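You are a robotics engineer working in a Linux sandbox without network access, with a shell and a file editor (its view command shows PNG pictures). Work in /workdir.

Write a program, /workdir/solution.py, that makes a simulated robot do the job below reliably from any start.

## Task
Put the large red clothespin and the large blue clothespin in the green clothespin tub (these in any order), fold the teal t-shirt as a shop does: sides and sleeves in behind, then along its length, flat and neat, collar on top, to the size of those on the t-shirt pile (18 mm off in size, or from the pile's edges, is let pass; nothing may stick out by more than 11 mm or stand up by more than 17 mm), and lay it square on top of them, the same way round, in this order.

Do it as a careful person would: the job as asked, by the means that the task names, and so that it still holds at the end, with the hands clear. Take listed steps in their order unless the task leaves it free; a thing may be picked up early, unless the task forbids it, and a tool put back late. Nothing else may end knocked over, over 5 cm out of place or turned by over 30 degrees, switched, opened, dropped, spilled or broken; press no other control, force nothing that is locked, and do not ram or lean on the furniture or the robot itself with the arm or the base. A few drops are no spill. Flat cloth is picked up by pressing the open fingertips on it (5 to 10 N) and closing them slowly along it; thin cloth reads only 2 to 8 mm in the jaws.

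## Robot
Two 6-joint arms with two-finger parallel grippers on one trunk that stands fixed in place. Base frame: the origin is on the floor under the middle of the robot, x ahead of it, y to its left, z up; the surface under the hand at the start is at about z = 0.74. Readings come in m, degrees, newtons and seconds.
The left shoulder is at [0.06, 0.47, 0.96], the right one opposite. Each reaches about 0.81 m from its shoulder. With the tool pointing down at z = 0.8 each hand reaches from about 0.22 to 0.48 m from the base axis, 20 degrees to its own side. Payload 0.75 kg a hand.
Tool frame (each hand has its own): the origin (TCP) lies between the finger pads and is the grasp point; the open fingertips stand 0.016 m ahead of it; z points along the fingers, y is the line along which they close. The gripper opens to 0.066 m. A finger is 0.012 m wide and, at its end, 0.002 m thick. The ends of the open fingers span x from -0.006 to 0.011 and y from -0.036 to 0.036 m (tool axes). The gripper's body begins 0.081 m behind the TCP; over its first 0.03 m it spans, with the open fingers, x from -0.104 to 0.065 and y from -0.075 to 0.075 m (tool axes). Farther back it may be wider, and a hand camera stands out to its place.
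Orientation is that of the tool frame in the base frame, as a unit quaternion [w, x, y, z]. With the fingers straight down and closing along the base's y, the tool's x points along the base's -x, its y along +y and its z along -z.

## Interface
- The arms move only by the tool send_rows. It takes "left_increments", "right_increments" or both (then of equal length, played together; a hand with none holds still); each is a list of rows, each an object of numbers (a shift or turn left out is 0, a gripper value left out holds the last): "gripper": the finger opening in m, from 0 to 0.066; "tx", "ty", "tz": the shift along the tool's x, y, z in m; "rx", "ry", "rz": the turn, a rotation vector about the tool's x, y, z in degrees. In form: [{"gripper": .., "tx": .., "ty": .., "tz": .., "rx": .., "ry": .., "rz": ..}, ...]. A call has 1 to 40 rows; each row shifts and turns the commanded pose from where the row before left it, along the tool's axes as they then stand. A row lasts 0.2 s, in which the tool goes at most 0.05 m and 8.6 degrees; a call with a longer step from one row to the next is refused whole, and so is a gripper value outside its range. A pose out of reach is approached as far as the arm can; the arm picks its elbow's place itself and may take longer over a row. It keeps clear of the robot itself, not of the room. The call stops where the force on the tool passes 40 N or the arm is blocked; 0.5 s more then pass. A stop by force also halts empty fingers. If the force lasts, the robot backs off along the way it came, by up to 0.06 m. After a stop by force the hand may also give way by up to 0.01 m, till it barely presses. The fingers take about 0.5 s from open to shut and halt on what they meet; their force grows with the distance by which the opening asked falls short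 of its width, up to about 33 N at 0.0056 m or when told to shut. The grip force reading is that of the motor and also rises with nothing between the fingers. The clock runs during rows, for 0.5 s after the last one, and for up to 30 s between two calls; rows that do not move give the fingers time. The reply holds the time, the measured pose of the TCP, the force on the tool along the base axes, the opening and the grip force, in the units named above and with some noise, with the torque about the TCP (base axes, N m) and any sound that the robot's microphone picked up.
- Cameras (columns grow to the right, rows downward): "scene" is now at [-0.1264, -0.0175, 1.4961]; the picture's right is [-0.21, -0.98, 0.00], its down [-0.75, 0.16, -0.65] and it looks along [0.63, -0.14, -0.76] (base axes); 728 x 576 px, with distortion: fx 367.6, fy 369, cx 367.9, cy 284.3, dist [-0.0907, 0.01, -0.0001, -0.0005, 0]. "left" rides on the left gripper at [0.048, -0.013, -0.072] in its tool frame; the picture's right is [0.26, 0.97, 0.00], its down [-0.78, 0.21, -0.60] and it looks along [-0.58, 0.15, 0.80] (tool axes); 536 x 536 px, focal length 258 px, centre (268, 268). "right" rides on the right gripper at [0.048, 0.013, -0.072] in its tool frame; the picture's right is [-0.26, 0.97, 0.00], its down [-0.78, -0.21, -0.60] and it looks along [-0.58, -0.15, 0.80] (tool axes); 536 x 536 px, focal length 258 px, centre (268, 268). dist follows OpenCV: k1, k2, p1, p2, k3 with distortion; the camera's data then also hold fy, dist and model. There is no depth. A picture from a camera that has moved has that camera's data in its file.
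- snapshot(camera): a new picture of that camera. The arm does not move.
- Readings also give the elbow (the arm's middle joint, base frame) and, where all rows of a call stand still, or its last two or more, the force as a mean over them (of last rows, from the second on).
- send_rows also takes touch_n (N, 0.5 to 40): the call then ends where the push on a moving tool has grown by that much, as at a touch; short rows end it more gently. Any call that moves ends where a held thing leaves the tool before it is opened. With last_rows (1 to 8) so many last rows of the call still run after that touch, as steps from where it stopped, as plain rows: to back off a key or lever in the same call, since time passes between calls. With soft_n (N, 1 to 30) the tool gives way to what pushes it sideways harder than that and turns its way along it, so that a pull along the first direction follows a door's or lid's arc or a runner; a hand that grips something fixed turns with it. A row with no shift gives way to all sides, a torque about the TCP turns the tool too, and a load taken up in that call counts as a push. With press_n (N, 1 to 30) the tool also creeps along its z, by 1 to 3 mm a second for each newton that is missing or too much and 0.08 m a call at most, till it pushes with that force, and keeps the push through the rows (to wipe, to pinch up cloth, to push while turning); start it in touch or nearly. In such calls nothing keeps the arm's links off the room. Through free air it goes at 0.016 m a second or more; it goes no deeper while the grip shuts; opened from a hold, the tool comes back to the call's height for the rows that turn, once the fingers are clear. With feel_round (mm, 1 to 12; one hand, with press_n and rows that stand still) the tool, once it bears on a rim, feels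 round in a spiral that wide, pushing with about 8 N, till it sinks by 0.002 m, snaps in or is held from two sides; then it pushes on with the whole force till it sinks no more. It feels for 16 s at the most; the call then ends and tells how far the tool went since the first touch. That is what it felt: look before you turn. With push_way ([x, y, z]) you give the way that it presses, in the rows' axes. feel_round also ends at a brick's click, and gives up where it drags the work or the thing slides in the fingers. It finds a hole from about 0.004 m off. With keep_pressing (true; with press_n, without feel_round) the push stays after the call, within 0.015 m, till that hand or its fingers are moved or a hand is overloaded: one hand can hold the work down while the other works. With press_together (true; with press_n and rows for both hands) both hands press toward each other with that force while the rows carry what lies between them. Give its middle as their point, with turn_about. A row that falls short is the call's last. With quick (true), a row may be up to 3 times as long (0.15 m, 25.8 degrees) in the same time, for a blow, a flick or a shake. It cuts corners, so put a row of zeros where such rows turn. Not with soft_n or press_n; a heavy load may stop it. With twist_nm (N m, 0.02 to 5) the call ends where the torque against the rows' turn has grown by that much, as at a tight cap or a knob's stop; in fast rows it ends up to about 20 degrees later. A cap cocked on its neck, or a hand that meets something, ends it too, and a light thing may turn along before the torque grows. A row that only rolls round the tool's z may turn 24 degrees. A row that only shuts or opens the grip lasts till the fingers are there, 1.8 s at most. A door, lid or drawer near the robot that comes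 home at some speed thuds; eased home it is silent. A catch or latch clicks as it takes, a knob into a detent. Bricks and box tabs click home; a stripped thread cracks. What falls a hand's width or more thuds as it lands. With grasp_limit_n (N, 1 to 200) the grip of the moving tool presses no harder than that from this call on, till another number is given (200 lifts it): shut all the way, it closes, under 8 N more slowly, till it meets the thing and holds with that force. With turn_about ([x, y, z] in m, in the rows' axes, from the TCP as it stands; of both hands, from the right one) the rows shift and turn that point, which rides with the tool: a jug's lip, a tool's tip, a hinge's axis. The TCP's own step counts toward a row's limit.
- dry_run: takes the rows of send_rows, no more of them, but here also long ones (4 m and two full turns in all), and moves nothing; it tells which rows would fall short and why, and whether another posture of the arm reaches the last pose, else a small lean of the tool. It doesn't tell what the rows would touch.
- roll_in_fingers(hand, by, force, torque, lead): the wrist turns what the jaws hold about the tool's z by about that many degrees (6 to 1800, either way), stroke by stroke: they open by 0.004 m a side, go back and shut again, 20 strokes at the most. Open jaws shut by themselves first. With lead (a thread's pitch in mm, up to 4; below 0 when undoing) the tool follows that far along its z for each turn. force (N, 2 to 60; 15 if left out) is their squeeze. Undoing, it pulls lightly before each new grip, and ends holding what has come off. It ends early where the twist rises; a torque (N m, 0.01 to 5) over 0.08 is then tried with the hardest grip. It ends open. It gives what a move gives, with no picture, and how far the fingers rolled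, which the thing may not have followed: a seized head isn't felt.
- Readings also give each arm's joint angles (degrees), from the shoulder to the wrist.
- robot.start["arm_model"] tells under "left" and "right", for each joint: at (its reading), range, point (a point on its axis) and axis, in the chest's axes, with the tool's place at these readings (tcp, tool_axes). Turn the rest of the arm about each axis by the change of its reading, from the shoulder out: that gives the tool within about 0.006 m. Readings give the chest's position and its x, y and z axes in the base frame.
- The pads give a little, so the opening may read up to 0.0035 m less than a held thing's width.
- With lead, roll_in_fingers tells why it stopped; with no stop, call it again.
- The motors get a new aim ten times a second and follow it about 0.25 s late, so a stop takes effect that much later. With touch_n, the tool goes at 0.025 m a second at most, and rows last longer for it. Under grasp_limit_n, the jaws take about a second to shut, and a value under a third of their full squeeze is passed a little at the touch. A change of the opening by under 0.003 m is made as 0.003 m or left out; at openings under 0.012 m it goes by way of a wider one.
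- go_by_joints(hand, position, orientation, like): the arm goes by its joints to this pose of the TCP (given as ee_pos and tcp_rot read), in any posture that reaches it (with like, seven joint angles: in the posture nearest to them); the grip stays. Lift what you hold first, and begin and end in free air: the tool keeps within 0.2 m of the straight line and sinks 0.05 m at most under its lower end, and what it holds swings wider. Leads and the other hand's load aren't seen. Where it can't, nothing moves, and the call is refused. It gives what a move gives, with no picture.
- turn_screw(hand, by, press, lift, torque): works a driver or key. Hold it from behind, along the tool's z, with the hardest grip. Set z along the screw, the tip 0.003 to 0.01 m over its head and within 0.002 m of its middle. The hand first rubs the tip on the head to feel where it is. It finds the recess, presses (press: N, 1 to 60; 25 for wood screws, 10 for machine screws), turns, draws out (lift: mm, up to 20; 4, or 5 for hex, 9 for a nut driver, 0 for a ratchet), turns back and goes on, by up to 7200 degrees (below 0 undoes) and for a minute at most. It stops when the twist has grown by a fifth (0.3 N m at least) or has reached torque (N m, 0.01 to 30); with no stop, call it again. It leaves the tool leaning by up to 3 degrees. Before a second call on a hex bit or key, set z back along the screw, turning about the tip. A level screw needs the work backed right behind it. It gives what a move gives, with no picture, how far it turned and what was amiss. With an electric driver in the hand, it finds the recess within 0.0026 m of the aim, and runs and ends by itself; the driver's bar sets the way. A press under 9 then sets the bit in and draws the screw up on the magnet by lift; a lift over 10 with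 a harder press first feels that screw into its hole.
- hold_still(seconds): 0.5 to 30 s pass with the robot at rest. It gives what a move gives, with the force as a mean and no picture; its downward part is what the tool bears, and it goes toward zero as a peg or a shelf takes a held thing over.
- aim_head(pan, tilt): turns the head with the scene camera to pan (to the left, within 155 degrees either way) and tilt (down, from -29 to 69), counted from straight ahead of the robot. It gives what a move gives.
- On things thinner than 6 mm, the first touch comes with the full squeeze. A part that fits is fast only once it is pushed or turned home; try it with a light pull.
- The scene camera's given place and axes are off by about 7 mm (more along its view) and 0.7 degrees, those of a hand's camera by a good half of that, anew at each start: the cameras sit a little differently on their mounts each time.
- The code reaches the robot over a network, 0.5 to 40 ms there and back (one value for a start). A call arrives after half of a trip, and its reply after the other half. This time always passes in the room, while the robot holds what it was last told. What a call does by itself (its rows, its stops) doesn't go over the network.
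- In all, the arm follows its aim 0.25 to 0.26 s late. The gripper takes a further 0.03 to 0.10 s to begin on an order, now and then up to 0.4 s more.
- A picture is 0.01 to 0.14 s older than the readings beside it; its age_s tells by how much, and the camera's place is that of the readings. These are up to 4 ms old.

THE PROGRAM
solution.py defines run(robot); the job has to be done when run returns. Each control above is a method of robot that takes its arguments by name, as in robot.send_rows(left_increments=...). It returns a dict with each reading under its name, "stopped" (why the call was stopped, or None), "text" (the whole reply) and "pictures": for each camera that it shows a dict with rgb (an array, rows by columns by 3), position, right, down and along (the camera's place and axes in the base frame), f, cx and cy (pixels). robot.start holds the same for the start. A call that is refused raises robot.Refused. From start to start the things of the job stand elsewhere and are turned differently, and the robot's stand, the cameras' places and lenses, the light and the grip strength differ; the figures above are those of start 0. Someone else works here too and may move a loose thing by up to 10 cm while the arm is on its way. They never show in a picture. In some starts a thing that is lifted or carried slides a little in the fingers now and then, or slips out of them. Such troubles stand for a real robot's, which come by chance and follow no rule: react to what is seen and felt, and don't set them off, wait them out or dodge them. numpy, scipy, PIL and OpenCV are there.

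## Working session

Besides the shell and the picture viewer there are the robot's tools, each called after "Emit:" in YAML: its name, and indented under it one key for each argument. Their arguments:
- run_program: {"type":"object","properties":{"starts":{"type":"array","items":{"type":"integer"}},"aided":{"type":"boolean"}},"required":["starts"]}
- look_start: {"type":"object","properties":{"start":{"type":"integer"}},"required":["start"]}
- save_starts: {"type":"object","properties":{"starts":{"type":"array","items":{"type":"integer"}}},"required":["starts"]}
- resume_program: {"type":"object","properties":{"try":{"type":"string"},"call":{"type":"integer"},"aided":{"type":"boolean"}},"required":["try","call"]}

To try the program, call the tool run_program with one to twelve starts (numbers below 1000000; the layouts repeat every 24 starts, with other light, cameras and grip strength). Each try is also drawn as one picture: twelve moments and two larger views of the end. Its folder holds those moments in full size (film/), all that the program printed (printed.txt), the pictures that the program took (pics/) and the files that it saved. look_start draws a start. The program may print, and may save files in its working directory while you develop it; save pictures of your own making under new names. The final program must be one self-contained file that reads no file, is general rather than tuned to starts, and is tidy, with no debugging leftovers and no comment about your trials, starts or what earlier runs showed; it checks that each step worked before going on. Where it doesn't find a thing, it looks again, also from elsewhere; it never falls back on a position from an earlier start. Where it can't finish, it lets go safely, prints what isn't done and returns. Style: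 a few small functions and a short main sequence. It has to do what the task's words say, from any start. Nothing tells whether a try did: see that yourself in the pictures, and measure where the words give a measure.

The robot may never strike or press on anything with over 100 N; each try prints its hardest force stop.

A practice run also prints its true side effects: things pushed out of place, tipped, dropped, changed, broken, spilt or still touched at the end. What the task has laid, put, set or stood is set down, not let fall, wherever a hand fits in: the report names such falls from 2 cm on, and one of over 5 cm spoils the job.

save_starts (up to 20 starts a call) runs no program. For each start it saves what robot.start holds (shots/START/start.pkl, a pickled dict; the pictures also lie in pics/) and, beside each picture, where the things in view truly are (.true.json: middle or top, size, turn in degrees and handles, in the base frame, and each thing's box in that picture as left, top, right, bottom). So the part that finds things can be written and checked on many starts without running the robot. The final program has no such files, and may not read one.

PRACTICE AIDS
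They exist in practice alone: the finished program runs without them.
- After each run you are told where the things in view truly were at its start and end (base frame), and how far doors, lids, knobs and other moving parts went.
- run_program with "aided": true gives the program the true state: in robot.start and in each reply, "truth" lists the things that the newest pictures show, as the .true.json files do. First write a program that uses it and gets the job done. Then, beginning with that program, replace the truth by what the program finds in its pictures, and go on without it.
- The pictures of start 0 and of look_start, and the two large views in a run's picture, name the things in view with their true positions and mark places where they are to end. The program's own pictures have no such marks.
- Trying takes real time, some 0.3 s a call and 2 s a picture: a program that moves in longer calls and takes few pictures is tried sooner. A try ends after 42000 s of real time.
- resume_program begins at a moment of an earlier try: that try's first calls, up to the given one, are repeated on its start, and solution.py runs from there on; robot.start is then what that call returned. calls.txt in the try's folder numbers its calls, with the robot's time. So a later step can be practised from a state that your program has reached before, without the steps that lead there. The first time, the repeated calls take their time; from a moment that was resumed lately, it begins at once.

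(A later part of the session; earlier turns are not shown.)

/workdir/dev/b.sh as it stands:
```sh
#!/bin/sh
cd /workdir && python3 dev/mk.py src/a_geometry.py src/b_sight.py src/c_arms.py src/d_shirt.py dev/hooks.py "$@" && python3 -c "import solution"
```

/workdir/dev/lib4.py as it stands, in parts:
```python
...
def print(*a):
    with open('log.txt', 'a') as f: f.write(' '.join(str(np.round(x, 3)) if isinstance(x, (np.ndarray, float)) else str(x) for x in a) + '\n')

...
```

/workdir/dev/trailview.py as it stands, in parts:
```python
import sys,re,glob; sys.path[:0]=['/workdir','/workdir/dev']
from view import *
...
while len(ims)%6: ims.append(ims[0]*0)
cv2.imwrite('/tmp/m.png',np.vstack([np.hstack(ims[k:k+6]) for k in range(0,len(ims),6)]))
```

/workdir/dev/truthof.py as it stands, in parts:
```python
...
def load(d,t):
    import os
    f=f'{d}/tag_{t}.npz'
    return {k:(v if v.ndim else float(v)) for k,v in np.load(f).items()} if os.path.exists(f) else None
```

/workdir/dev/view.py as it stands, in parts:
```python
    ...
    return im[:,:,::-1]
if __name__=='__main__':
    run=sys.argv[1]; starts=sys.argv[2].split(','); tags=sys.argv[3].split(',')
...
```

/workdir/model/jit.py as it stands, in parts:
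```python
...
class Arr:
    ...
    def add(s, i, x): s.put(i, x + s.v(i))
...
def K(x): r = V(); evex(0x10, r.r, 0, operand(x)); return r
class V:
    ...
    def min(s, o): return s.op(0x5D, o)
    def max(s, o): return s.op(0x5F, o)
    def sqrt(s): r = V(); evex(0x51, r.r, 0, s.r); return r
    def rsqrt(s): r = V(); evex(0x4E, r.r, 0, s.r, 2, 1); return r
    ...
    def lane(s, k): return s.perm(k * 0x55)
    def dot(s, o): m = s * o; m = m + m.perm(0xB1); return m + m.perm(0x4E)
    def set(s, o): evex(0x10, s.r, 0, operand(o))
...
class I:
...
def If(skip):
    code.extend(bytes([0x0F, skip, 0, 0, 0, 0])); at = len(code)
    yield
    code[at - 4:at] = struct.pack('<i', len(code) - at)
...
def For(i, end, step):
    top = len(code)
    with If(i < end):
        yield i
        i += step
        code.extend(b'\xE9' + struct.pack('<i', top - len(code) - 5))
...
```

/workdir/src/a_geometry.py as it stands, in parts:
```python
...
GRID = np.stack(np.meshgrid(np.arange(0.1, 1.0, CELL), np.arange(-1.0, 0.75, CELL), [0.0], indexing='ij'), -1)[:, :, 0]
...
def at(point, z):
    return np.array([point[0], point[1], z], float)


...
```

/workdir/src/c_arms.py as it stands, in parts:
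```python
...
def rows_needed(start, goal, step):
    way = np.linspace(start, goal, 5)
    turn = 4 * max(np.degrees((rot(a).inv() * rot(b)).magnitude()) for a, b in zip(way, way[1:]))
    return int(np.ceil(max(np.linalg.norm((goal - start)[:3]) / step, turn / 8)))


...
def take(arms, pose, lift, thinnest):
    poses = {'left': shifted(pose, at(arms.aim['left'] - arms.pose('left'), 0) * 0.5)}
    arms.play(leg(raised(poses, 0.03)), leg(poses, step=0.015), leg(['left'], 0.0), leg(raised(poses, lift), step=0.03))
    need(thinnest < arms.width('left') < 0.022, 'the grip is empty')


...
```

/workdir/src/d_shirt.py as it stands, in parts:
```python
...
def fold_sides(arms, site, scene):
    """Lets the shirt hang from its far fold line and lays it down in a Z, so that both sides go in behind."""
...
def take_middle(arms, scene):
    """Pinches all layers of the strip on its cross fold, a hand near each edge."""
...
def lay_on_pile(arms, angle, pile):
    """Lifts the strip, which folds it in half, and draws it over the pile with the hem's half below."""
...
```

```bash
cd /workdir/model && cat > cloth.py <<'EOF'
"""Single-sheet cloth model (table top at z = 0) for trying out folds."""
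import sys, cv2; sys.path[:0] = ['/workdir/model', '/workdir']
from jit import *
from scipy.spatial import cKDTree
import os
E = float(os.environ.get('EDGE', 0.0123))
HALF = [(0, 0.172), (0.272, 0.172), (0.275, 0.186), (0.272, 0.21), (0.355, 0.257), (0.42, 0.175), (0.48, 0.055), (0.467, 0.025)]
POLY = np.array(HALF + [(0.464, 0)] + [(u, -v) for u, v in HALF[::-1]], np.float32)
def mesh():
    nu, nv = int(0.5 / E) + 1, int(0.27 / E) + 1
    G = np.stack(np.meshgrid(np.arange(nu) * E, np.arange(-nv, nv + 1) * E, indexing='ij'), -1); ids = np.arange(G[..., 0].size).reshape(G.shape[:2]); G = G.reshape(-1, 2)
    T = []
    for i in range(nu - 1):
        for j in range(2 * nv):
            a, b, c, d = ids[i, j], ids[i + 1, j], ids[i + 1, j + 1], ids[i, j + 1]
            T += [(a, b, c), (a, c, d)] if (i + j + nv) % 2 else [(a, b, d), (b, c, d)]
    T = np.array([t for t in T if cv2.pointPolygonTest(POLY, tuple(map(float, G[list(t)].mean(0))), True) > 0.08 * E])
    used, T = np.unique(T, return_inverse=True); T = T.reshape(-1, 3); G = G[used]; G0 = G.copy()
    ed = {}
    for t in T:
        for k in range(3): ed.setdefault(tuple(sorted((t[k], t[(k + 1) % 3]))), []).append(t[(k + 2) % 3])
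    rim = np.concatenate([np.linspace(a, b, 400) for a, b in zip(POLY, np.roll(POLY, -1, 0))])
    for v in {v for e, o in ed.items() if len(o) == 1 for v in e}:
        d = rim[np.linalg.norm(rim - G[v], axis=1).argmin()] - G[v]; n = np.linalg.norm(d); G[v] += d * min(1, 0.35 * E / (n + 1e-9))
    return G, G0, T, ed
UV, UV0, TRI, EDGES = mesh(); N, M = len(UV), len(TRI); DT = float(os.environ.get('DT', 0.001)); FN = 400
X, P, D, ANCH = Arr((N + FN, 4)), Arr((N + FN, 4)), Arr((N + FN, 4)), Arr((N, 4))
ED = Arr((len(EDGES), 8), np.int32); BE = Arr((len(EDGES), 12), np.int32); TR = Arr((M + 1, 8), np.int32); ROW = Arr((N + FN, 4), np.int32)
START = Arr(64 ** 3 + 200 * 64, np.int32); CAND = Arr((200000, 4), np.int32); SLIP = Arr(((N + FN) * 32, 4)); REST = Arr((N + FN, 4)); TRC = Arr((M + 1, 4))
AT = Arr((400, 20), np.int32); CNT = Arr(8, np.int32); PAR = Arr(16); BOX = Arr((8, 4)); CT = Arr((M, 4), np.int32)
H, MUC, MUT, DAMP, MUP, MUF, FRONT, RF, TOL = (4 * k for k in range(9))
def closest(p, a, b, c):
    e1, e2, w = b - a, c - a, p - a
    d11, d12, d22, w1, w2 = e1.dot(e1), e1.dot(e2), e2.dot(e2), w.dot(e1), w.dot(e2)
    inv = 1 / (d11 * d22 - d12 * d12 + 1e-14)
    s, t = (d22 * w1 - d12 * w2) * inv, (d11 * w2 - d12 * w1) * inv
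    out = s.min(t).min(1 - s - t)
    s.set(s.max(0)); t.set(t.max(0)); k = 1 / (s + t).max(1); s.set(s * k); t.set(t * k)
    return s, t, w - e1 * s - e2 * t, out
@kernel
def find():
    n = I(0)
    with For(I(0), CNT.i(None, 16), 16) as i:
        p, r = X.v(i), REST.v(i)
        for dx in (-1, 0, 1):
            for dy in (-1, 0, 1):
                row = ROW.i(i); d = 4 * (dx * 4096 + dy * 64); j, end = START.i(row, d - 4), START.i(row, d + 8); del row
                with For(j, end, 16):
                    q = TRC.v(j) - p
                    with If(q.dot(q) < (0.75 * E + 0.005) ** 2):
                        t = CT.i(j); q = TR.v(t, 16) - r
                        with If(q.dot(q) > (1.3 * E) ** 2):
                            s, u, dv, out = closest(p, X.v(TR.i(t)), X.v(TR.i(t, 4)), X.v(TR.i(t, 8)))
                            lim = PAR.f(None, H) + 0.003
                            with If(dv.dot(dv) < lim * lim):
                                CAND.put(n, i); CAND.put(n, t, 4); CAND.put(n, i * 32 + TR.i(t, 12), 8); n += 16
                            del s, u, dv, out, lim
                        del t
                del j, end
    CNT.put(None, n, 8)
def contacts(lo, hi, own):
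    with For(lo, hi, 16) as k:
        i, t = CAND.i(k), CAND.i(k, 4); a, b, c = TR.i(t), TR.i(t, 4), TR.i(t, 8); del t
        s, u, dv, out = closest(X.v(i), X.v(a), X.v(b), X.v(c)); d2 = dv.dot(dv) + 1e-12; h = PAR.f(None, H if own else RF)
        with If(d2 < h * h):
          with If(out > PAR.f(None, TOL)):
            d = d2.sqrt(); n = dv / d; depth = (h - d).min(0.0004); r = 1 - s - u; w = 1 / (r * r + s * s + u * u + own)
            rel = lambda A: A.v(i) - A.v(a) * r - A.v(b) * s - A.v(c) * u
            m = CAND.i(k, 8); true = SLIP.v(m) + rel(D); trial = true + (dv - rel(P)); trial = trial - n * trial.dot(n)
            f = trial * (depth * PAR.f(None, MUC if own else MUF) * (trial.dot(trial) + 1e-18).rsqrt()).min(1)
            true = true - trial + f; SLIP.put(m, true - n * true.dot(n)); del m
            g = (f - n * depth) * w
            if own: X.put(i, X.v(i) - g)
            X.add(a, g * r); X.add(b, g * s); X.add(c, g * u)
def floor(p, i, n, depth, mu):
    t = p - P.v(i); t = t - n * t.dot(n)
    p.set(p + n * depth - t * (depth * PAR.f(None, mu) * (t.dot(t) + 1e-18).rsqrt()).min(1))
@kernel
def steps():
    with For(I(0), 5, 1):
        with For(I(0), N * 16, 16) as i:
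            x = X.v(i); d = x - P.v(i); D.put(i, d); P.put(i, x); X.put(i, x + d * PAR.f(None, DAMP) + (0, 0, -9.81 * DT * DT, 0))
        with For(I(N * 16), CNT.i(None, 16), 16) as i:
            x = X.v(i); P.put(i, x); X.put(i, x + D.v(i))
        with For(I(0), CNT.i(None, 4), 48) as k:
            ids = [BE.i(k, 4 * j) for j in range(4)]; ws = [BE.f(k, 16 + 4 * j) for j in range(4)]; xs = [X.v(j) for j in ids]
            c = ((xs[1] - xs[0]) * ws[1] + (xs[2] - xs[0]) * ws[2] + (xs[3] - xs[0]) * ws[3]) * BE.f(k, 32)
            for j, w, x in zip(ids, ws, xs): X.put(j, x - c * w)
            del ids, ws, xs, j, w, x, c
        for it in range(2):
            with For(I(0), CNT.i(None, 12), 80) as k:
                goal = AT.v(k, 32); goal = goal + AT.v(k, 48) * 0.5; AT.put(k, goal, 32)
                ids = [AT.i(k, 4 * j) for j in range(3)]; ws = [AT.f(k, 16 + 4 * j) for j in range(3)]
                c = (goal - X.v(ids[0]) * ws[0] - X.v(ids[1]) * ws[1] - X.v(ids[2]) * ws[2]) * AT.v(k, 64)
                for j, w in zip(ids, ws): X.add(j, c * w)
                del ids, ws, j, w, c, goal
            with For(I(0), len(EDGES) * 32, 32) as k:
                a, b = ED.i(k), ED.i(k, 4); p, q = X.v(a), X.v(b); d = q - p
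                c = 1 - ED.f(k, 8) / (d.dot(d) + 1e-14).sqrt(); d = d * (c * ED.f(k, 12)).max(c * ED.f(k, 16))
                X.put(a, p + d); X.put(b, q - d); del a, b, p, q, d, c
        contacts(I(0), CNT.i(None, 20), 1); contacts(CNT.i(None, 20), CNT.i(None, 8), 0)
        with For(I(0), N * 16, 16) as i:
            p = X.v(i); r = PAR.f(None, H) * 0.5; depth = r - p.lane(2)
            with If(depth > 0):
                e = PAR.f(None, FRONT) - p.lane(0)
                with If(e < 0): floor(p, i, K((0, 0, 1., 0)), depth, MUT)
                with If(e > 0):
                    q = e * (-1., 0, 0, 0) + (p.lane(2) + 0.006).max(0) * (0, 0, 1., 0); l = q.dot(q).sqrt()
                    with If(l < r + 0.006): floor(p, i, q / l, r + 0.006 - l, MUT)
            q = p - BOX.v(); u, v = BOX.v(None, 16), BOX.v(None, 32); o = q.dot(u) * (1., 0, 0, 0) + q.dot(v) * (0, 1., 0, 0) + q * (0, 0, 1., 0)
            o = o - o.min(BOX.v(None, 48)).max(-BOX.v(None, 48)); l = (o.dot(o) + 1e-14).sqrt(); depth = r + 0.008 - l
            with If(depth > 0): floor(p, i, (u * o.lane(0) + v * o.lane(1) + o * (0, 0, 1., 0)) / l, depth.min(0.001), MUP)
            X.put(i, p)
def colour(items):
    """Orders constraints so that neighbours in the list share no vertex."""
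    seen, out = {}, []
    for it in items:
        c = 0
        while any((v, c) in seen for v in it): c += 1
        seen.update({(v, c): 1 for v in it}); out.append(c)
    return np.argsort(out, kind='stable')
def setup(length=0.017, shear=0.3, squeeze=0.05, h=0.0042, muc=0.6, mut=0.5, mup=0.7, drag=2.0, front=-9, muf=0.8):
    es = list(EDGES); es = np.array(es)[colour(es)]; f = ED.a.view(np.float32); ED.a[:, :2] = es * 16
    f[:, 2] = np.linalg.norm(UV[es[:, 0]] - UV[es[:, 1]], axis=1); diag = np.linalg.norm(UV0[es[:, 0]] - UV0[es[:, 1]], axis=1) > 1.2 * E
    f[:, 3] = np.where(diag, shear, 1) * 0.5; f[:, 4] = np.where(diag, min(shear, squeeze), squeeze) * 0.5
    qs = [(*e, *o) for e, o in EDGES.items() if len(o) == 2]; qs = np.array(qs)[colour(qs)]; x = UV[qs]
    cross = lambda a, b: abs(a[:, 0] * b[:, 1] - a[:, 1] * b[:, 0]); cot = lambda a, b: (a * b).sum(1) / cross(a, b)
    e0, e1, e2, e3, e4 = x[:, 1] - x[:, 0], x[:, 2] - x[:, 0], x[:, 3] - x[:, 0], x[:, 2] - x[:, 1], x[:, 3] - x[:, 1]
    c1, c2, c3, c4 = cot(e0, e1), cot(e0, e2), cot(-e0, e3), cot(-e0, e4); Kk = np.c_[c3 + c4, c1 + c2, -c1 - c3, -c2 - c4]
    k = 9.81 * length ** 3 / E ** 2 * 2 / (cross(e0, e1) + cross(e0, e2)) * DT * DT
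    f = BE.a.view(np.float32); n = len(qs); BE.a[:n, :4] = qs * 16; f[:n, 4:8] = Kk; f[:n, 8] = k / (1 + k * (Kk ** 2).sum(1)); CNT.a[1] = n * 48
    TR.a[:M, :3] = TRI * 16; TR.a[:M, 3] = (np.arange(M) * 2654435761 >> 11) % 32 * 16; TR.a.view(np.float32)[:M, 4:6] = UV[TRI].mean(1)
    REST.a[:N, :2] = UV; REST.a[N:] = 9
    PAR.a[:9] = h, muc, mut, 1 - drag * DT, mup, muf, front, h / 2 + 0.002, -0.25; CNT.a[3] = 0; CNT.a[4] = N * 16; pile(None)
def pile(c, yaw=0):
    a = np.radians(yaw); BOX.a[:] = 0; BOX.a[0, :2] = (9, 9) if c is None else c[:2]
    BOX.a[1, :2] = np.cos(a), np.sin(a); BOX.a[2, :2] = -np.sin(a), np.cos(a); BOX.a[3, :3] = 0.114, 0.0995, 0.033
def put(x):
    X.a[:N, :3] = x; P.a[:] = X.a; D.a[:] = 0; SLIP.a[:] = 0
def get(): return X.a[:N, :3].astype(float)
CELL = 0.75 * E + 0.005; TF = TRI.T.copy()
def cells(p):
    c = (p[:, :3] * np.float32(1 / CELL) + np.float32(641)).astype(np.int32) & 63
    return (c[:, 0].clip(0, 63) + 1) * 4096 + c[:, 1] * 64 + c[:, 2]
def advance(n=1):
    for _ in range(n):
        x = X.a; c = (x.take(TF[0], 0) + x.take(TF[1], 0) + x.take(TF[2], 0)) * np.float32(1 / 3); nv = CNT.a[4] // 16
        lo = x[:N, :3].min(0) - 2.01 * CELL
        def ids(p): q = ((p[:, :3] - lo) * np.float32(1 / CELL)).astype(np.int32).clip(1, 60); return q[:, 0] * 4096 + q[:, 1] * 64 + q[:, 2]
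        t, r = ids(c), ids(x[:nv]); order = t.argsort(); t = t[order]; TRC.a[:M] = c[order]; CT.a[:, 0] = order * 32; ROW.a[:nv, 0] = r * 4
        top = max(t[-1], r.max()) + 4200; START.a[:top] = np.repeat(np.arange(M + 1, dtype=np.int32) * 16, np.diff(t, prepend=-1, append=top - 1))
        find(); n = CNT.a[2] // 16; CNT.a[5] = np.searchsorted(CAND.a[:n, 0], N * 16) * 16
        steps(); steps()
def bary(p, radius=0.001):
    """All layers under a point (seen from above): vertex ids, weights, top first."""
    x = get(); a, b, c = (x[TRI[:, k]] for k in range(3)); e1, e2, w = b - a, c - a, p[:2] - a[:, :2]
    det = e1[:, 0] * e2[:, 1] - e1[:, 1] * e2[:, 0] + 1e-15; s = (w[:, 0] * e2[:, 1] - w[:, 1] * e2[:, 0]) / det; t = (e1[:, 0] * w[:, 1] - e1[:, 1] * w[:, 0]) / det
    hit = np.flatnonzero((s >= 0) & (t >= 0) & (s + t <= 1)); out = [(TRI[k], np.array([1 - s[k] - t[k], s[k], t[k]])) for k in hit]
    return sorted(out, key=lambda o: -(o[1] @ x[o[0]])[2])
PART = np.select([abs(UV[TRI].mean(1)[:, 1]) > 0.175, abs(UV[TRI].mean(1)[:, 1]) > 0.1, UV[TRI].mean(1)[:, 0] > 0.445], [2, 1, 3], 0)
TINT = np.array([[[160, 160, 60], [90, 190, 90], [60, 200, 230], [200, 120, 200]], [[200, 110, 70], [70, 70, 200], [40, 130, 240], [160, 60, 160]]], float)
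def draw(x, centre, az=0, el=90, size=(300, 300), res=0.0012, text='', marks=(), box=True):
    """Seen from direction az (where the viewer looks to) and elevation el."""
    a, e = np.radians([az, el]); fw = np.array([np.cos(a) * np.cos(e), np.sin(a) * np.cos(e), -np.sin(e)]); rt = np.array([np.sin(a), -np.cos(a), 0]); dn = np.cross(fw, rt)
    px = lambda p: ((np.stack([(p - centre) @ rt, (p - centre) @ dn], -1) / res + np.array(size) / 2) * 16).astype(np.int32)
    im = np.full((size[1], size[0], 3), 240, np.uint8); t = x[TRI]; n = np.cross(t[:, 1] - t[:, 0], t[:, 2] - t[:, 0]); n /= np.linalg.norm(n, axis=1)[:, None] + 1e-12
    vn = np.zeros_like(x); [np.add.at(vn, TRI[:, k], n) for k in range(3)]; sn = vn[TRI].sum(1); sn /= np.linalg.norm(sn, axis=1)[:, None] + 1e-12
    back = n @ fw > 0; light = -fw * 0.75 - dn * 0.45 - rt * 0.48; col = TINT[back * 1, PART] * (0.3 + 0.8 * (np.where(back, -1, 1) * (sn @ light)).clip(0))[:, None]; q = px(t)
    for k in np.argsort(-t.mean(1) @ fw): cv2.fillConvexPoly(im, q[k], col[k].tolist(), 8, 4)
    if box and BOX.a[0, 0] < 8:
        cv2.polylines(im, [px(np.array([BOX.a[0, :3] + BOX.a[1, :3] * 0.122 * i + BOX.a[2, :3] * 0.1075 * j + [0, 0, 0.041] for i, j in ((1, 1), (1, -1), (-1, -1), (-1, 1))]))], True, (0, 0, 0), 1, 16, 4)
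    for m in marks: cv2.line(im, tuple(map(int, px(m[0]))), tuple(map(int, px(m[1]))), (0, 0, 0), 2, 16, 4)
    for k, line in enumerate(text.split('\n')): cv2.putText(im, line, (3, 12 + 13 * k), 0, 0.38, (0, 0, 0), 1, 16)
    return im
def sheet(ims, cols, path='/tmp/m.png'):
    ims = list(ims) + [ims[0] * 0] * (-len(ims) % cols); cv2.imwrite(path, np.vstack([np.hstack(ims[k:k + cols]) for k in range(0, len(ims), cols)]))
if __name__ == '__main__':
    import time; ims = []
    for L in (0.012, 0.016, 0.02):
        setup(L); r = 0.006; v = abs(UV[:, 1]) - 0.09; ph = (v / r).clip(0, np.pi); sg = np.sign(UV[:, 1])
        x = np.c_[UV[:, 0], sg * (np.minimum(abs(UV[:, 1]), 0.09) + r * np.sin(ph) - (v - np.pi * r).clip(0)), 0.003 + r * (1 + np.cos(ph)) + 0.006 * (UV[:, 1] > 0) * (ph > 3) * (v > 0.07)]
        put(x); t0 = time.time(); advance(150); x = get(); print(N, time.time() - t0, CNT.a[2] // 16, x[:, 2].max(), x[UV[:, 0] < 0.2, 2].max(), np.ptp(x[:, 1]), abs(D.a[:N]).max())
        ims += [draw(x, [0.24, 0, 0], 90, el, (500, 250)) for el in (90, -90)] + [draw(x, [0.24, 0, 0], 0, 8, (500, 250), 0.0005)]
    sheet(ims, 3)
EOF
python3 cloth.py
```

```text
1223 0.31130433082580566 5849 0.013581679202616215 0.00661577470600605 0.19689234346151352 1.7369166e-07
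1223 0.30444765090942383 5859 0.013070526532828808 0.006585823372006416 0.19740168005228043 5.9604645e-08
1223 0.2998020648956299 5813 0.012833945453166962 0.006541606038808823 0.19792430102825165 6.053597e-08
```

```bash
cd /workdir/model && python3 - <<'EOF'
s=open('cloth.py').read()
s=s.replace("""(xs[3] - xs[0]) * ws[3]) * BE.f(k, 32)
""","""(xs[3] - xs[0]) * ws[3])
            c = c / (BE.f(k, 32) + BE.f(k, 36) * (1 - (c.dot(c) * BE.f(k, 40)).min(0.85)))
""")
s=s.replace("f[:n, 8] = k / (1 + k * (Kk ** 2).sum(1));","f[:n, 8] = (Kk ** 2).sum(1); f[:n, 9] = 1 / k; f[:n, 10] = 0.8 / 4 / (e0 ** 2).sum(1);")
s=s.replace("'EDGE', 0.0123","'EDGE', 0.0101").replace("(0.012, 0.016, 0.02)","(0.016, 0.02, 0.025, 0.03)")
open('cloth.py','w').write(s)
EOF
python3 cloth.py
```

```text
1779 0.49717164039611816 9051 0.011317688040435314 0.007381040137261152 0.19637691974639893 2.9879157e-06
1779 0.41940832138061523 5760 0.014908975921571255 0.013762548565864563 0.19613083451986313 2.2342429e-05
1779 0.3799128532409668 4253 0.016844989731907845 0.01649843156337738 0.1936383619904518 6.4098276e-06
1779 0.35961341857910156 3324 0.019333157688379288 0.019333157688379288 0.1907135173678398 1.8661842e-05
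```

View /tmp/m.png

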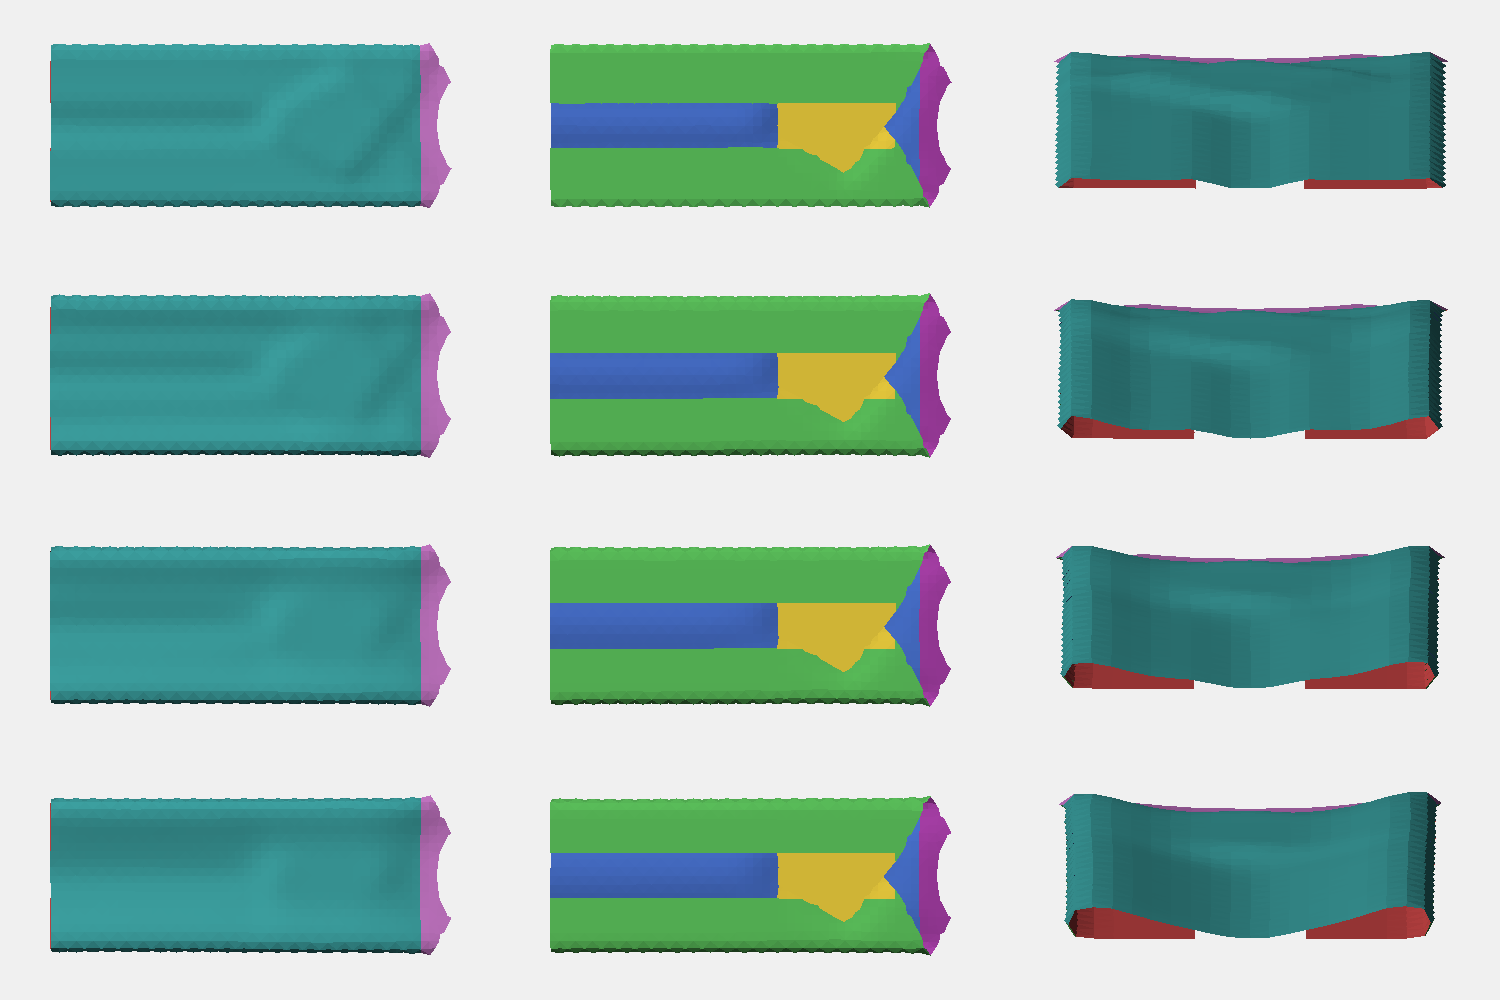

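```bash
cd /workdir/model && cat > hands.py <<'EOF'
"""Ideal hands on the cloth model, driven by the program's own legs."""
from cloth import *
import cloth as C, types
S = types.ModuleType('S'); exec(''.join(open(f'/workdir/src/{f}.py').read() for f in ('a_geometry', 'b_sight', 'c_arms', 'd_shirt')), S.__dict__)
unit, at, UP, leg, pose_at, rot, HANDS, SIDE, Rot = S.unit, S.at, S.UP, S.leg, S.pose_at, S.rot, S.HANDS, S.SIDE, S.Rot
Z0 = UP * 0.74
def outline(*a, **k):
    x = get(); im = np.zeros(S.GRID.shape[:2], np.uint8); q = ((x[:, :2] - S.GRID[0, 0, :2])[:, ::-1] / S.CELL * 16).astype(np.int32)
    for t in q[TRI]: cv2.fillConvexPoly(im, t, 1, 8, 4)
    line = max(cv2.findContours(im, cv2.RETR_EXTERNAL, cv2.CHAIN_APPROX_NONE)[0], key=cv2.contourArea)
    return S.GRID[line[:, 0, 1], line[:, 0, 0]]
S.cloth = outline; S.offset = lambda *a: np.zeros(3)
class Model:
    def __init__(s, slip=0.15, deep=0.012, floor=0.0):
        s.aim = {h: pose_at([0.33, 0.5 * SIDE[h], 1.0], 0) for h in HANDS}; s.now = dict(s.aim); s.open = dict.fromkeys(HANDS, 0.066)
        s.grip = dict.fromkeys(HANDS); s.slip, s.deep, s.t, s.film, s.every, s.floor = slip, deep, 0, [], None, floor
    def pose(s, h): return s.aim[h]
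    def width(s, h): return 0.007 if s.grip[h] else s.open[h]
    def holds(s, h): return bool(s.grip[h])
    def look(s, *a): return {}
    def learn(s, *a): pass
    def frame(s, h):
        p = s.now[h]; R = rot(p).as_matrix(); o = p[:3] - Z0
        low = min((o + R @ [x, 0, 0.016])[2] for x in (-0.006, 0.011))
        return o + UP * max(0, s.floor + 0.004 - low), R, low
    def marks(s):
        return [(o + R @ [0.002, 0, 0.016], o + R @ [0.002, 0, -0.05]) for o, R, _ in map(s.frame, HANDS)]
    def tick(s, widths):
        x = get(); rows = []; h0 = PAR.a[0]
        for h in HANDS:
            o, R, low = s.frame(h); g = s.grip[h]; w = s.open[h]; s.open[h] = w2 = w + np.clip(widths[h] - w, -0.0008, 0.0015)
            if g is None and w2 < w - 1e-5 and low < s.floor + 0.006:
                xs = (-0.005, 0.003, 0.010); zs = [(R @ [k, 0, 0])[2] for k in xs]; pts = []
                for k, z in zip(xs, zs):
                    if z < min(zs) + 0.0045:
                        for side in (-1, 1):
                            layers = bary(o + R @ [k, side * w * (1 - s.slip) / 2, 0.016])
                            pts += [[ids, ws, k, side, len(layers) - n - 0.5, (ws @ x[ids])[2]] for n, (ids, ws) in enumerate(layers)]
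                g = s.grip[h] = dict(pts=pts, w=w, fixed=None, n=0) if pts else None
            if g and w2 > 0.008 and w2 > w: g = s.grip[h] = None
            if not g: continue
            g['n'] += 1
            if g['fixed'] is None:
                part = 1 - w2 / g['w']; goals = []
                for ids, ws, k, side, layer, z in g['pts']:
                    p = o + R @ [k, side * ((1 - part) * g['w'] * (1 - s.slip) / 2 + part * layer * h0 * 0.9), 0.016]
                    p[2] = max(s.floor + layer * h0 * (1 - part) + part * h0 * 0.6, z - g['n'] * 0.001); goals.append((ids, ws, p))
                if part < 0.35:
                    q = (x - o) @ R; c = np.mean([p for *_, p in goals], 0); near = np.hypot(*(x - c)[:, :2].T) < 0.3 * w2; X.a[:N, 2][near] += 0.0004; P.a[:N, 2][near] += 0.0004
                if w2 < 1e-4:
                    q = (x - o) @ R; inside = (abs(q[:, 0] - 0.0025) < 0.0085 + 0.12 * (0.016 - q[:, 2])) & (q[:, 2] < 0.017) & (q[:, 2] > 0.016 - s.deep) & (abs(q[:, 1]) < 0.012)
                    g['fixed'] = [(ids, ws, (p - o) @ R) for ids, ws, p in goals] + [(np.array([i, i, i]), np.array([1.0, 0, 0]), q[i]) for i in np.flatnonzero(inside)]
                rows += goals
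            else: rows += [(ids, ws, o + R @ q) for ids, ws, q in g['fixed']]
            if g['fixed'] is None or g.get('last') is None: g['last'] = None
        f = AT.a.view(np.float32); n = len(rows)
        if n:
            ids, ws, goal = (np.array(c) for c in zip(*rows)); key = ids.tobytes()
            start = f[:n, 8:11].copy() if key == getattr(s, 'key', None) else (ws[..., None] * x[ids]).sum(1); s.key = key
            AT.a[:n, :3] = ids * 16; f[:n, 4:7] = ws; f[:n, 8:11] = start; f[:n, 12:15] = (goal - start) * DT / 0.01; f[:n, 16:19] = (1 / (ws ** 2).sum(1))[:, None]
        else: s.key = None
        CNT.a[3] = n * 80; advance(round(0.001 / DT)); s.t += 0.01
        if s.every and round(s.t * 100) % round(s.every * 100) == 0: s.shot(f'{s.t:.1f}')
    def shot(s, name=''): s.film.append((name, get(), s.marks()))
    def play(s, *legs):
        widths = dict(s.open)
        for poses, opening, step, count in list(legs) + [leg([], rows=2)]:
            goals = {h: s.aim[h] if poses.get(h) is None else poses[h] for h in HANDS}; w0 = dict(widths)
            count = max(count, *(S.rows_needed(s.aim[h], goals[h], step) for h in HANDS))
            if opening == 0: count += 1
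            w1 = {h: opening if h in poses and opening is not None else w0[h] for h in HANDS}
            if not any(s.grip.values()) and abs(D.a[:N]).max() < 0.004 * DT and all(w1[h] >= w0[h] or goals[h][2] > 0.775 + s.floor for h in HANDS):
                s.aim.update(goals); s.now = dict(goals); s.open = dict(w1); widths = w1; continue
            for k in np.linspace(0, 1, count * 20 + 1)[1:]:
                for h in HANDS:
                    s.now[h] = s.now[h] + (s.aim[h] + (goals[h] - s.aim[h]) * k - s.now[h]) * 0.1; widths[h] = w0[h] + (w1[h] - w0[h]) * k
                s.tick(widths)
            s.aim.update(goals)
def flat(origin, angle, face=1):
    put(np.array([*origin[:2], 0.0022]) + UV[:, :1] * unit(angle) + UV[:, 1:] * unit(angle + 90) * face)
def ideal_strip(origin, angle, half=0.095, face=1):
    r = 0.006; k = half - r; v = abs(UV[:, 1]) - k; ph = (v / r).clip(0, np.pi); sg = np.sign(UV[:, 1])
    y = sg * (np.minimum(abs(UV[:, 1]), k) + r * np.sin(ph) - (v - np.pi * r).clip(0)); z = r * (1 + np.cos(ph)) + 0.0055 * (UV[:, 1] > 0) * ((v - 0.03) / 0.02).clip(0, 1)
    put(at(origin, 0.003) + UV[:, :1] * unit(angle) + y[:, None] * unit(angle + 90) * face + (z if face > 0 else 2 * r - z)[:, None] * UP); advance(60)
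CORNERS = [np.linalg.norm(UV - p, axis=1).argmin() for p in ((0, 0.172), (0, -0.172), (0.355, 0.257), (0.355, -0.257), (0.464, 0))]
def measure(c, yaw, base=0.041):
    x = get(); u, v = (x - c) @ unit(yaw), (x - c) @ unit(yaw + 90); z = x[:, 2] - base + PAR.a[0] / 2
    ws = [np.ptp(v[(u > a) & (u < b)]) + 0.004 if ((u > a) & (u < b)).any() else 0 for a, b in ((-0.2, -0.07), (-0.04, 0.03), (0.06, 0.2))]
    cell = np.round(np.c_[u, v] / 0.015).astype(int) @ [100, 1]; top = np.array([z[cell == k].max() for k in np.unique(cell)])
    return dict(u0=u.min() - 0.002, u1=u.max() + 0.002, v0=v.min() - 0.002, v1=v.max() + 0.002, w0=ws[0], w1=ws[1], w2=ws[2], top=z.max(), med=np.median(top))
def mm(m): return ' '.join(f'{k}={v * 1000:.0f}' for k, v in m.items())
def site(near=0.285, left=0.55): return types.SimpleNamespace(near=near, left=left, y=0.0)
def batch(job, cases, workers=2):
    import multiprocessing as mp, pickle
    pipes = []
    for k in range(workers):
        r, w = os.pipe()
        if os.fork() == 0:
            out = []
            for i in range(k, len(cases), workers):
                try: out.append((i, job(cases[i])))
                except Exception as e:
                    import traceback; traceback.print_exc(); out.append((i, None))
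            with os.fdopen(w, 'wb') as f: pickle.dump(out, f)
            sys.stdout.flush(); os._exit(0)
        os.close(w); pipes.append(r)
    out = {}
    for r in pipes:
        with os.fdopen(r, 'rb') as f: out.update(pickle.load(f))
    return [out[i] for i in range(len(cases))]
EOF
cat > t1.py <<'EOF'
from hands import *
import time
def job(case):
    t0=time.time(); setup(**case); flat([0.445,0.225],-90); A=Model(); A.every=1.0
    S.fold_sides(A,site(),{}); A.shot('end'); x=get(); A.every=None
    ims=[draw(x,[0.4,0.12,0],0,el,(400,250),0.0015,str(case)) for el in (90,-90)]
    c=at([0.403,-0.24],0); pile(c,18)
    a=S.take_middle(A,{}); S.lay_on_pile(A,a,(c,18)); x=get(); m=measure(c,18)
    ims+=[draw(x,c,18,90,(400,250),0.0012,mm(m)),draw(x,c+UP*0.05,108,8,(400,250),0.0008)]
    print(case,A.t,time.time()-t0,mm(m)); return ims
sheet(sum(batch(job,[dict(length=0.02,shear=0.3),dict(length=0.02,shear=0.03),dict(length=0.025,shear=0.3),dict(length=0.025,shear=0.03)]),[]),4)
EOF
OMP_NUM_THREADS=1 OPENBLAS_NUM_THREADS=1 python3 t1.py
```

```text
{'length': 0.02, 'shear': 0.3} 40.80000000000045 11.782788038253784 u0=-140 u1=113 v0=-124 v1=112 w0=223 w1=236 w2=228 top=27 med=17
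{'length': 0.025, 'shear': 0.3} 41.20000000000037 10.990984201431274 u0=-138 u1=114 v0=-158 v1=118 w0=242 w1=262 w2=256 top=29 med=15
{'length': 0.02, 'shear': 0.03} 40.60000000000049 12.325448274612427 u0=-139 u1=117 v0=-119 v1=109 w0=195 w1=217 w2=228 top=25 med=18
{'length': 0.025, 'shear': 0.03} 41.20000000000037 11.906229257583618 u0=-137 u1=116 v0=-114 v1=102 w0=192 w1=209 w2=216 top=27 med=20
```

View /tmp/m.png

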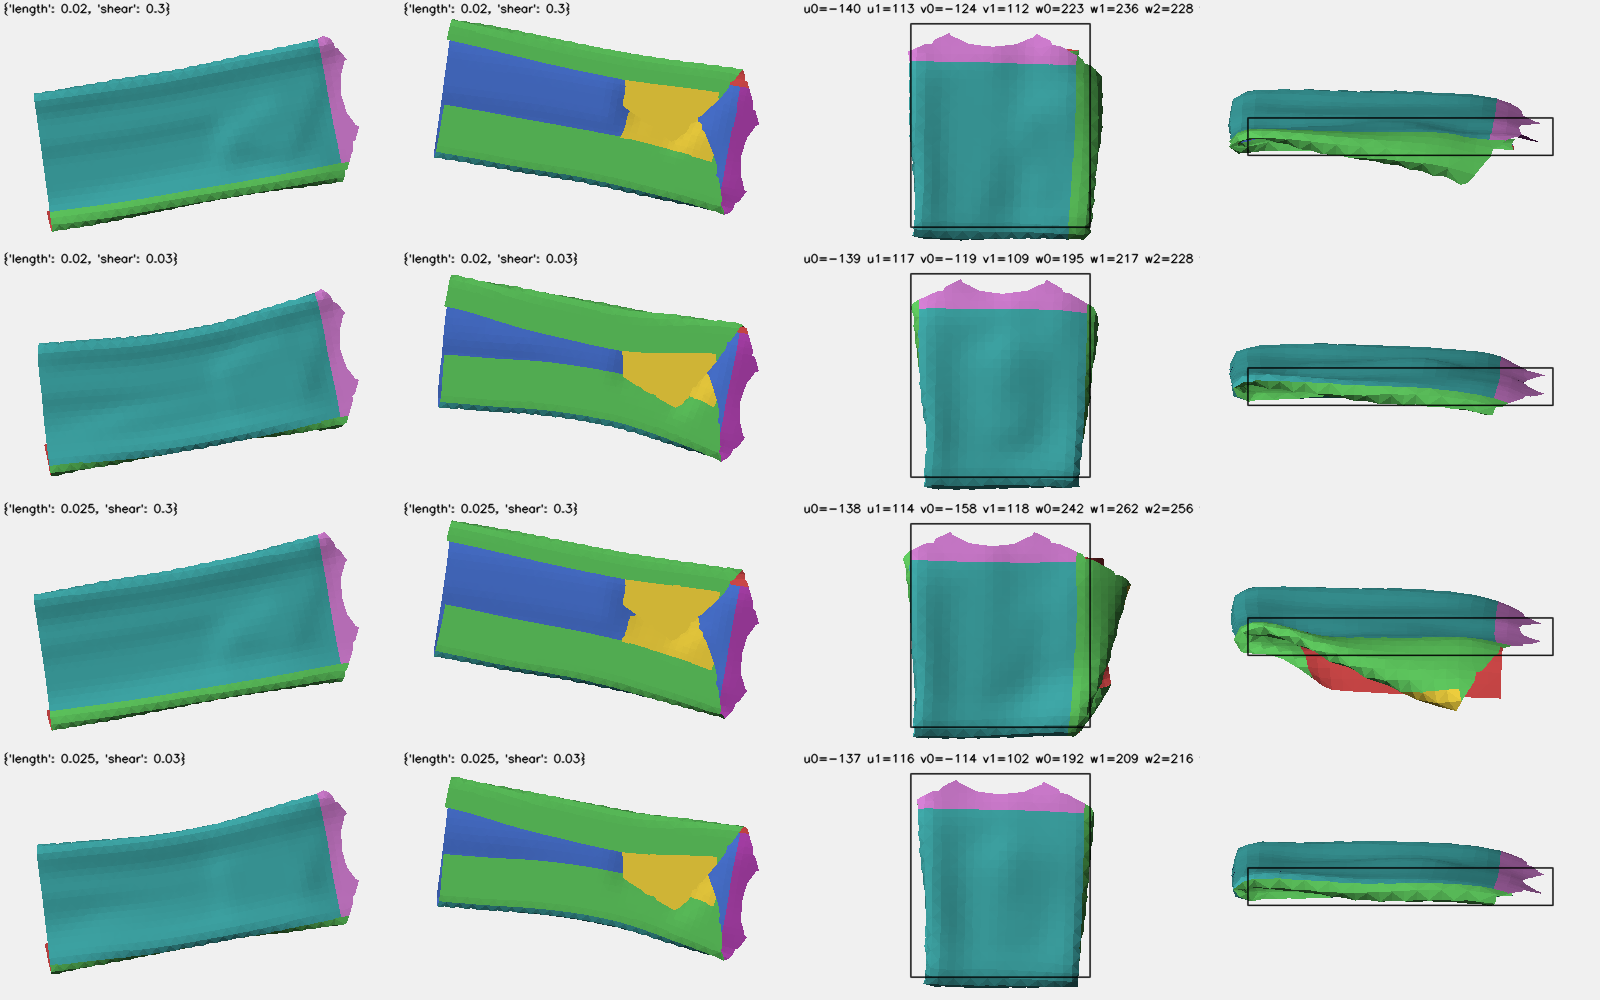

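```bash
cd /workdir && head -c 600 runs/020_start0/calls.txt; echo; sed -n '/^def z_lay/,/^def push_pile/p;/^def m_/,/^def run/p' runs/020_start0/solution.py | head -120; grep -n "^def " runs/020_start0/solution.py | tail -16
```

```text
1 1.3 s aim_head
2 4.2 s send_rows
3 4.2 s snapshot
4 9.4 s send_rows
5 13.3 s send_rows
6 16.7 s send_rows
7 20.2 s send_rows
8 22.5 s send_rows
9 26.1 s send_rows
10 28.8 s send_rows
11 28.9 s snapshot
12 33.4 s send_rows
13 35.9 s send_rows
14 41.0 s send_rows
15 41.0 s snapshot
16 41.0 s snapshot
17 43.6 s send_rows
18 46.7 s send_rows
19 46.7 s snapshot
20 50.1 s send_rows
21 51.0 s send_rows
22 53.6 s send_rows
23 53.6 s snapshot
24 57.0 s send_rows
25 59.4 s send_rows
26 63.7 s send_rows
27 67.8 s send_rows
28 68.7 s send_rows
29 72.0 s send_rows
30 72.0 s snapshot
31 76.1 s send_rows
3
346:def see_pile(A, tag):
351:def ends(C, o, u, v, across):
355:def turn_across(A, pic, near, y0):
372:def pose_of(tips, R, yaw):
378:def tips(pose):
381:def wrist(h, p, R):
388:def hover(A, pic, poses, pts, opening, tag, thick=0.008):
393:def holding(h, p, ang, yaw, out=0, pitch=0, cost=(1, 1, 2)):
406:def take_fold_line(A, pic, tag, vh):
418:def widths(pic, y0, at_u=(0.015, 0.06, 0.15, 0.24, 0.33, 0.39, 0.42)):
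426:def z_fold(A, pic, far, y0, vh=0.096):
438:def extents(pic, o, yaw, z, at_s, at_v):
445:def nip(A, h, pose, opening, press=0.010):
450:def take_middle(A, pic, upper, inset, opening, sweep):
482:def lay_middle(A, held, ang, insets, c, yaw, sweep, path, lays, slack):
519:def run(robot):
```

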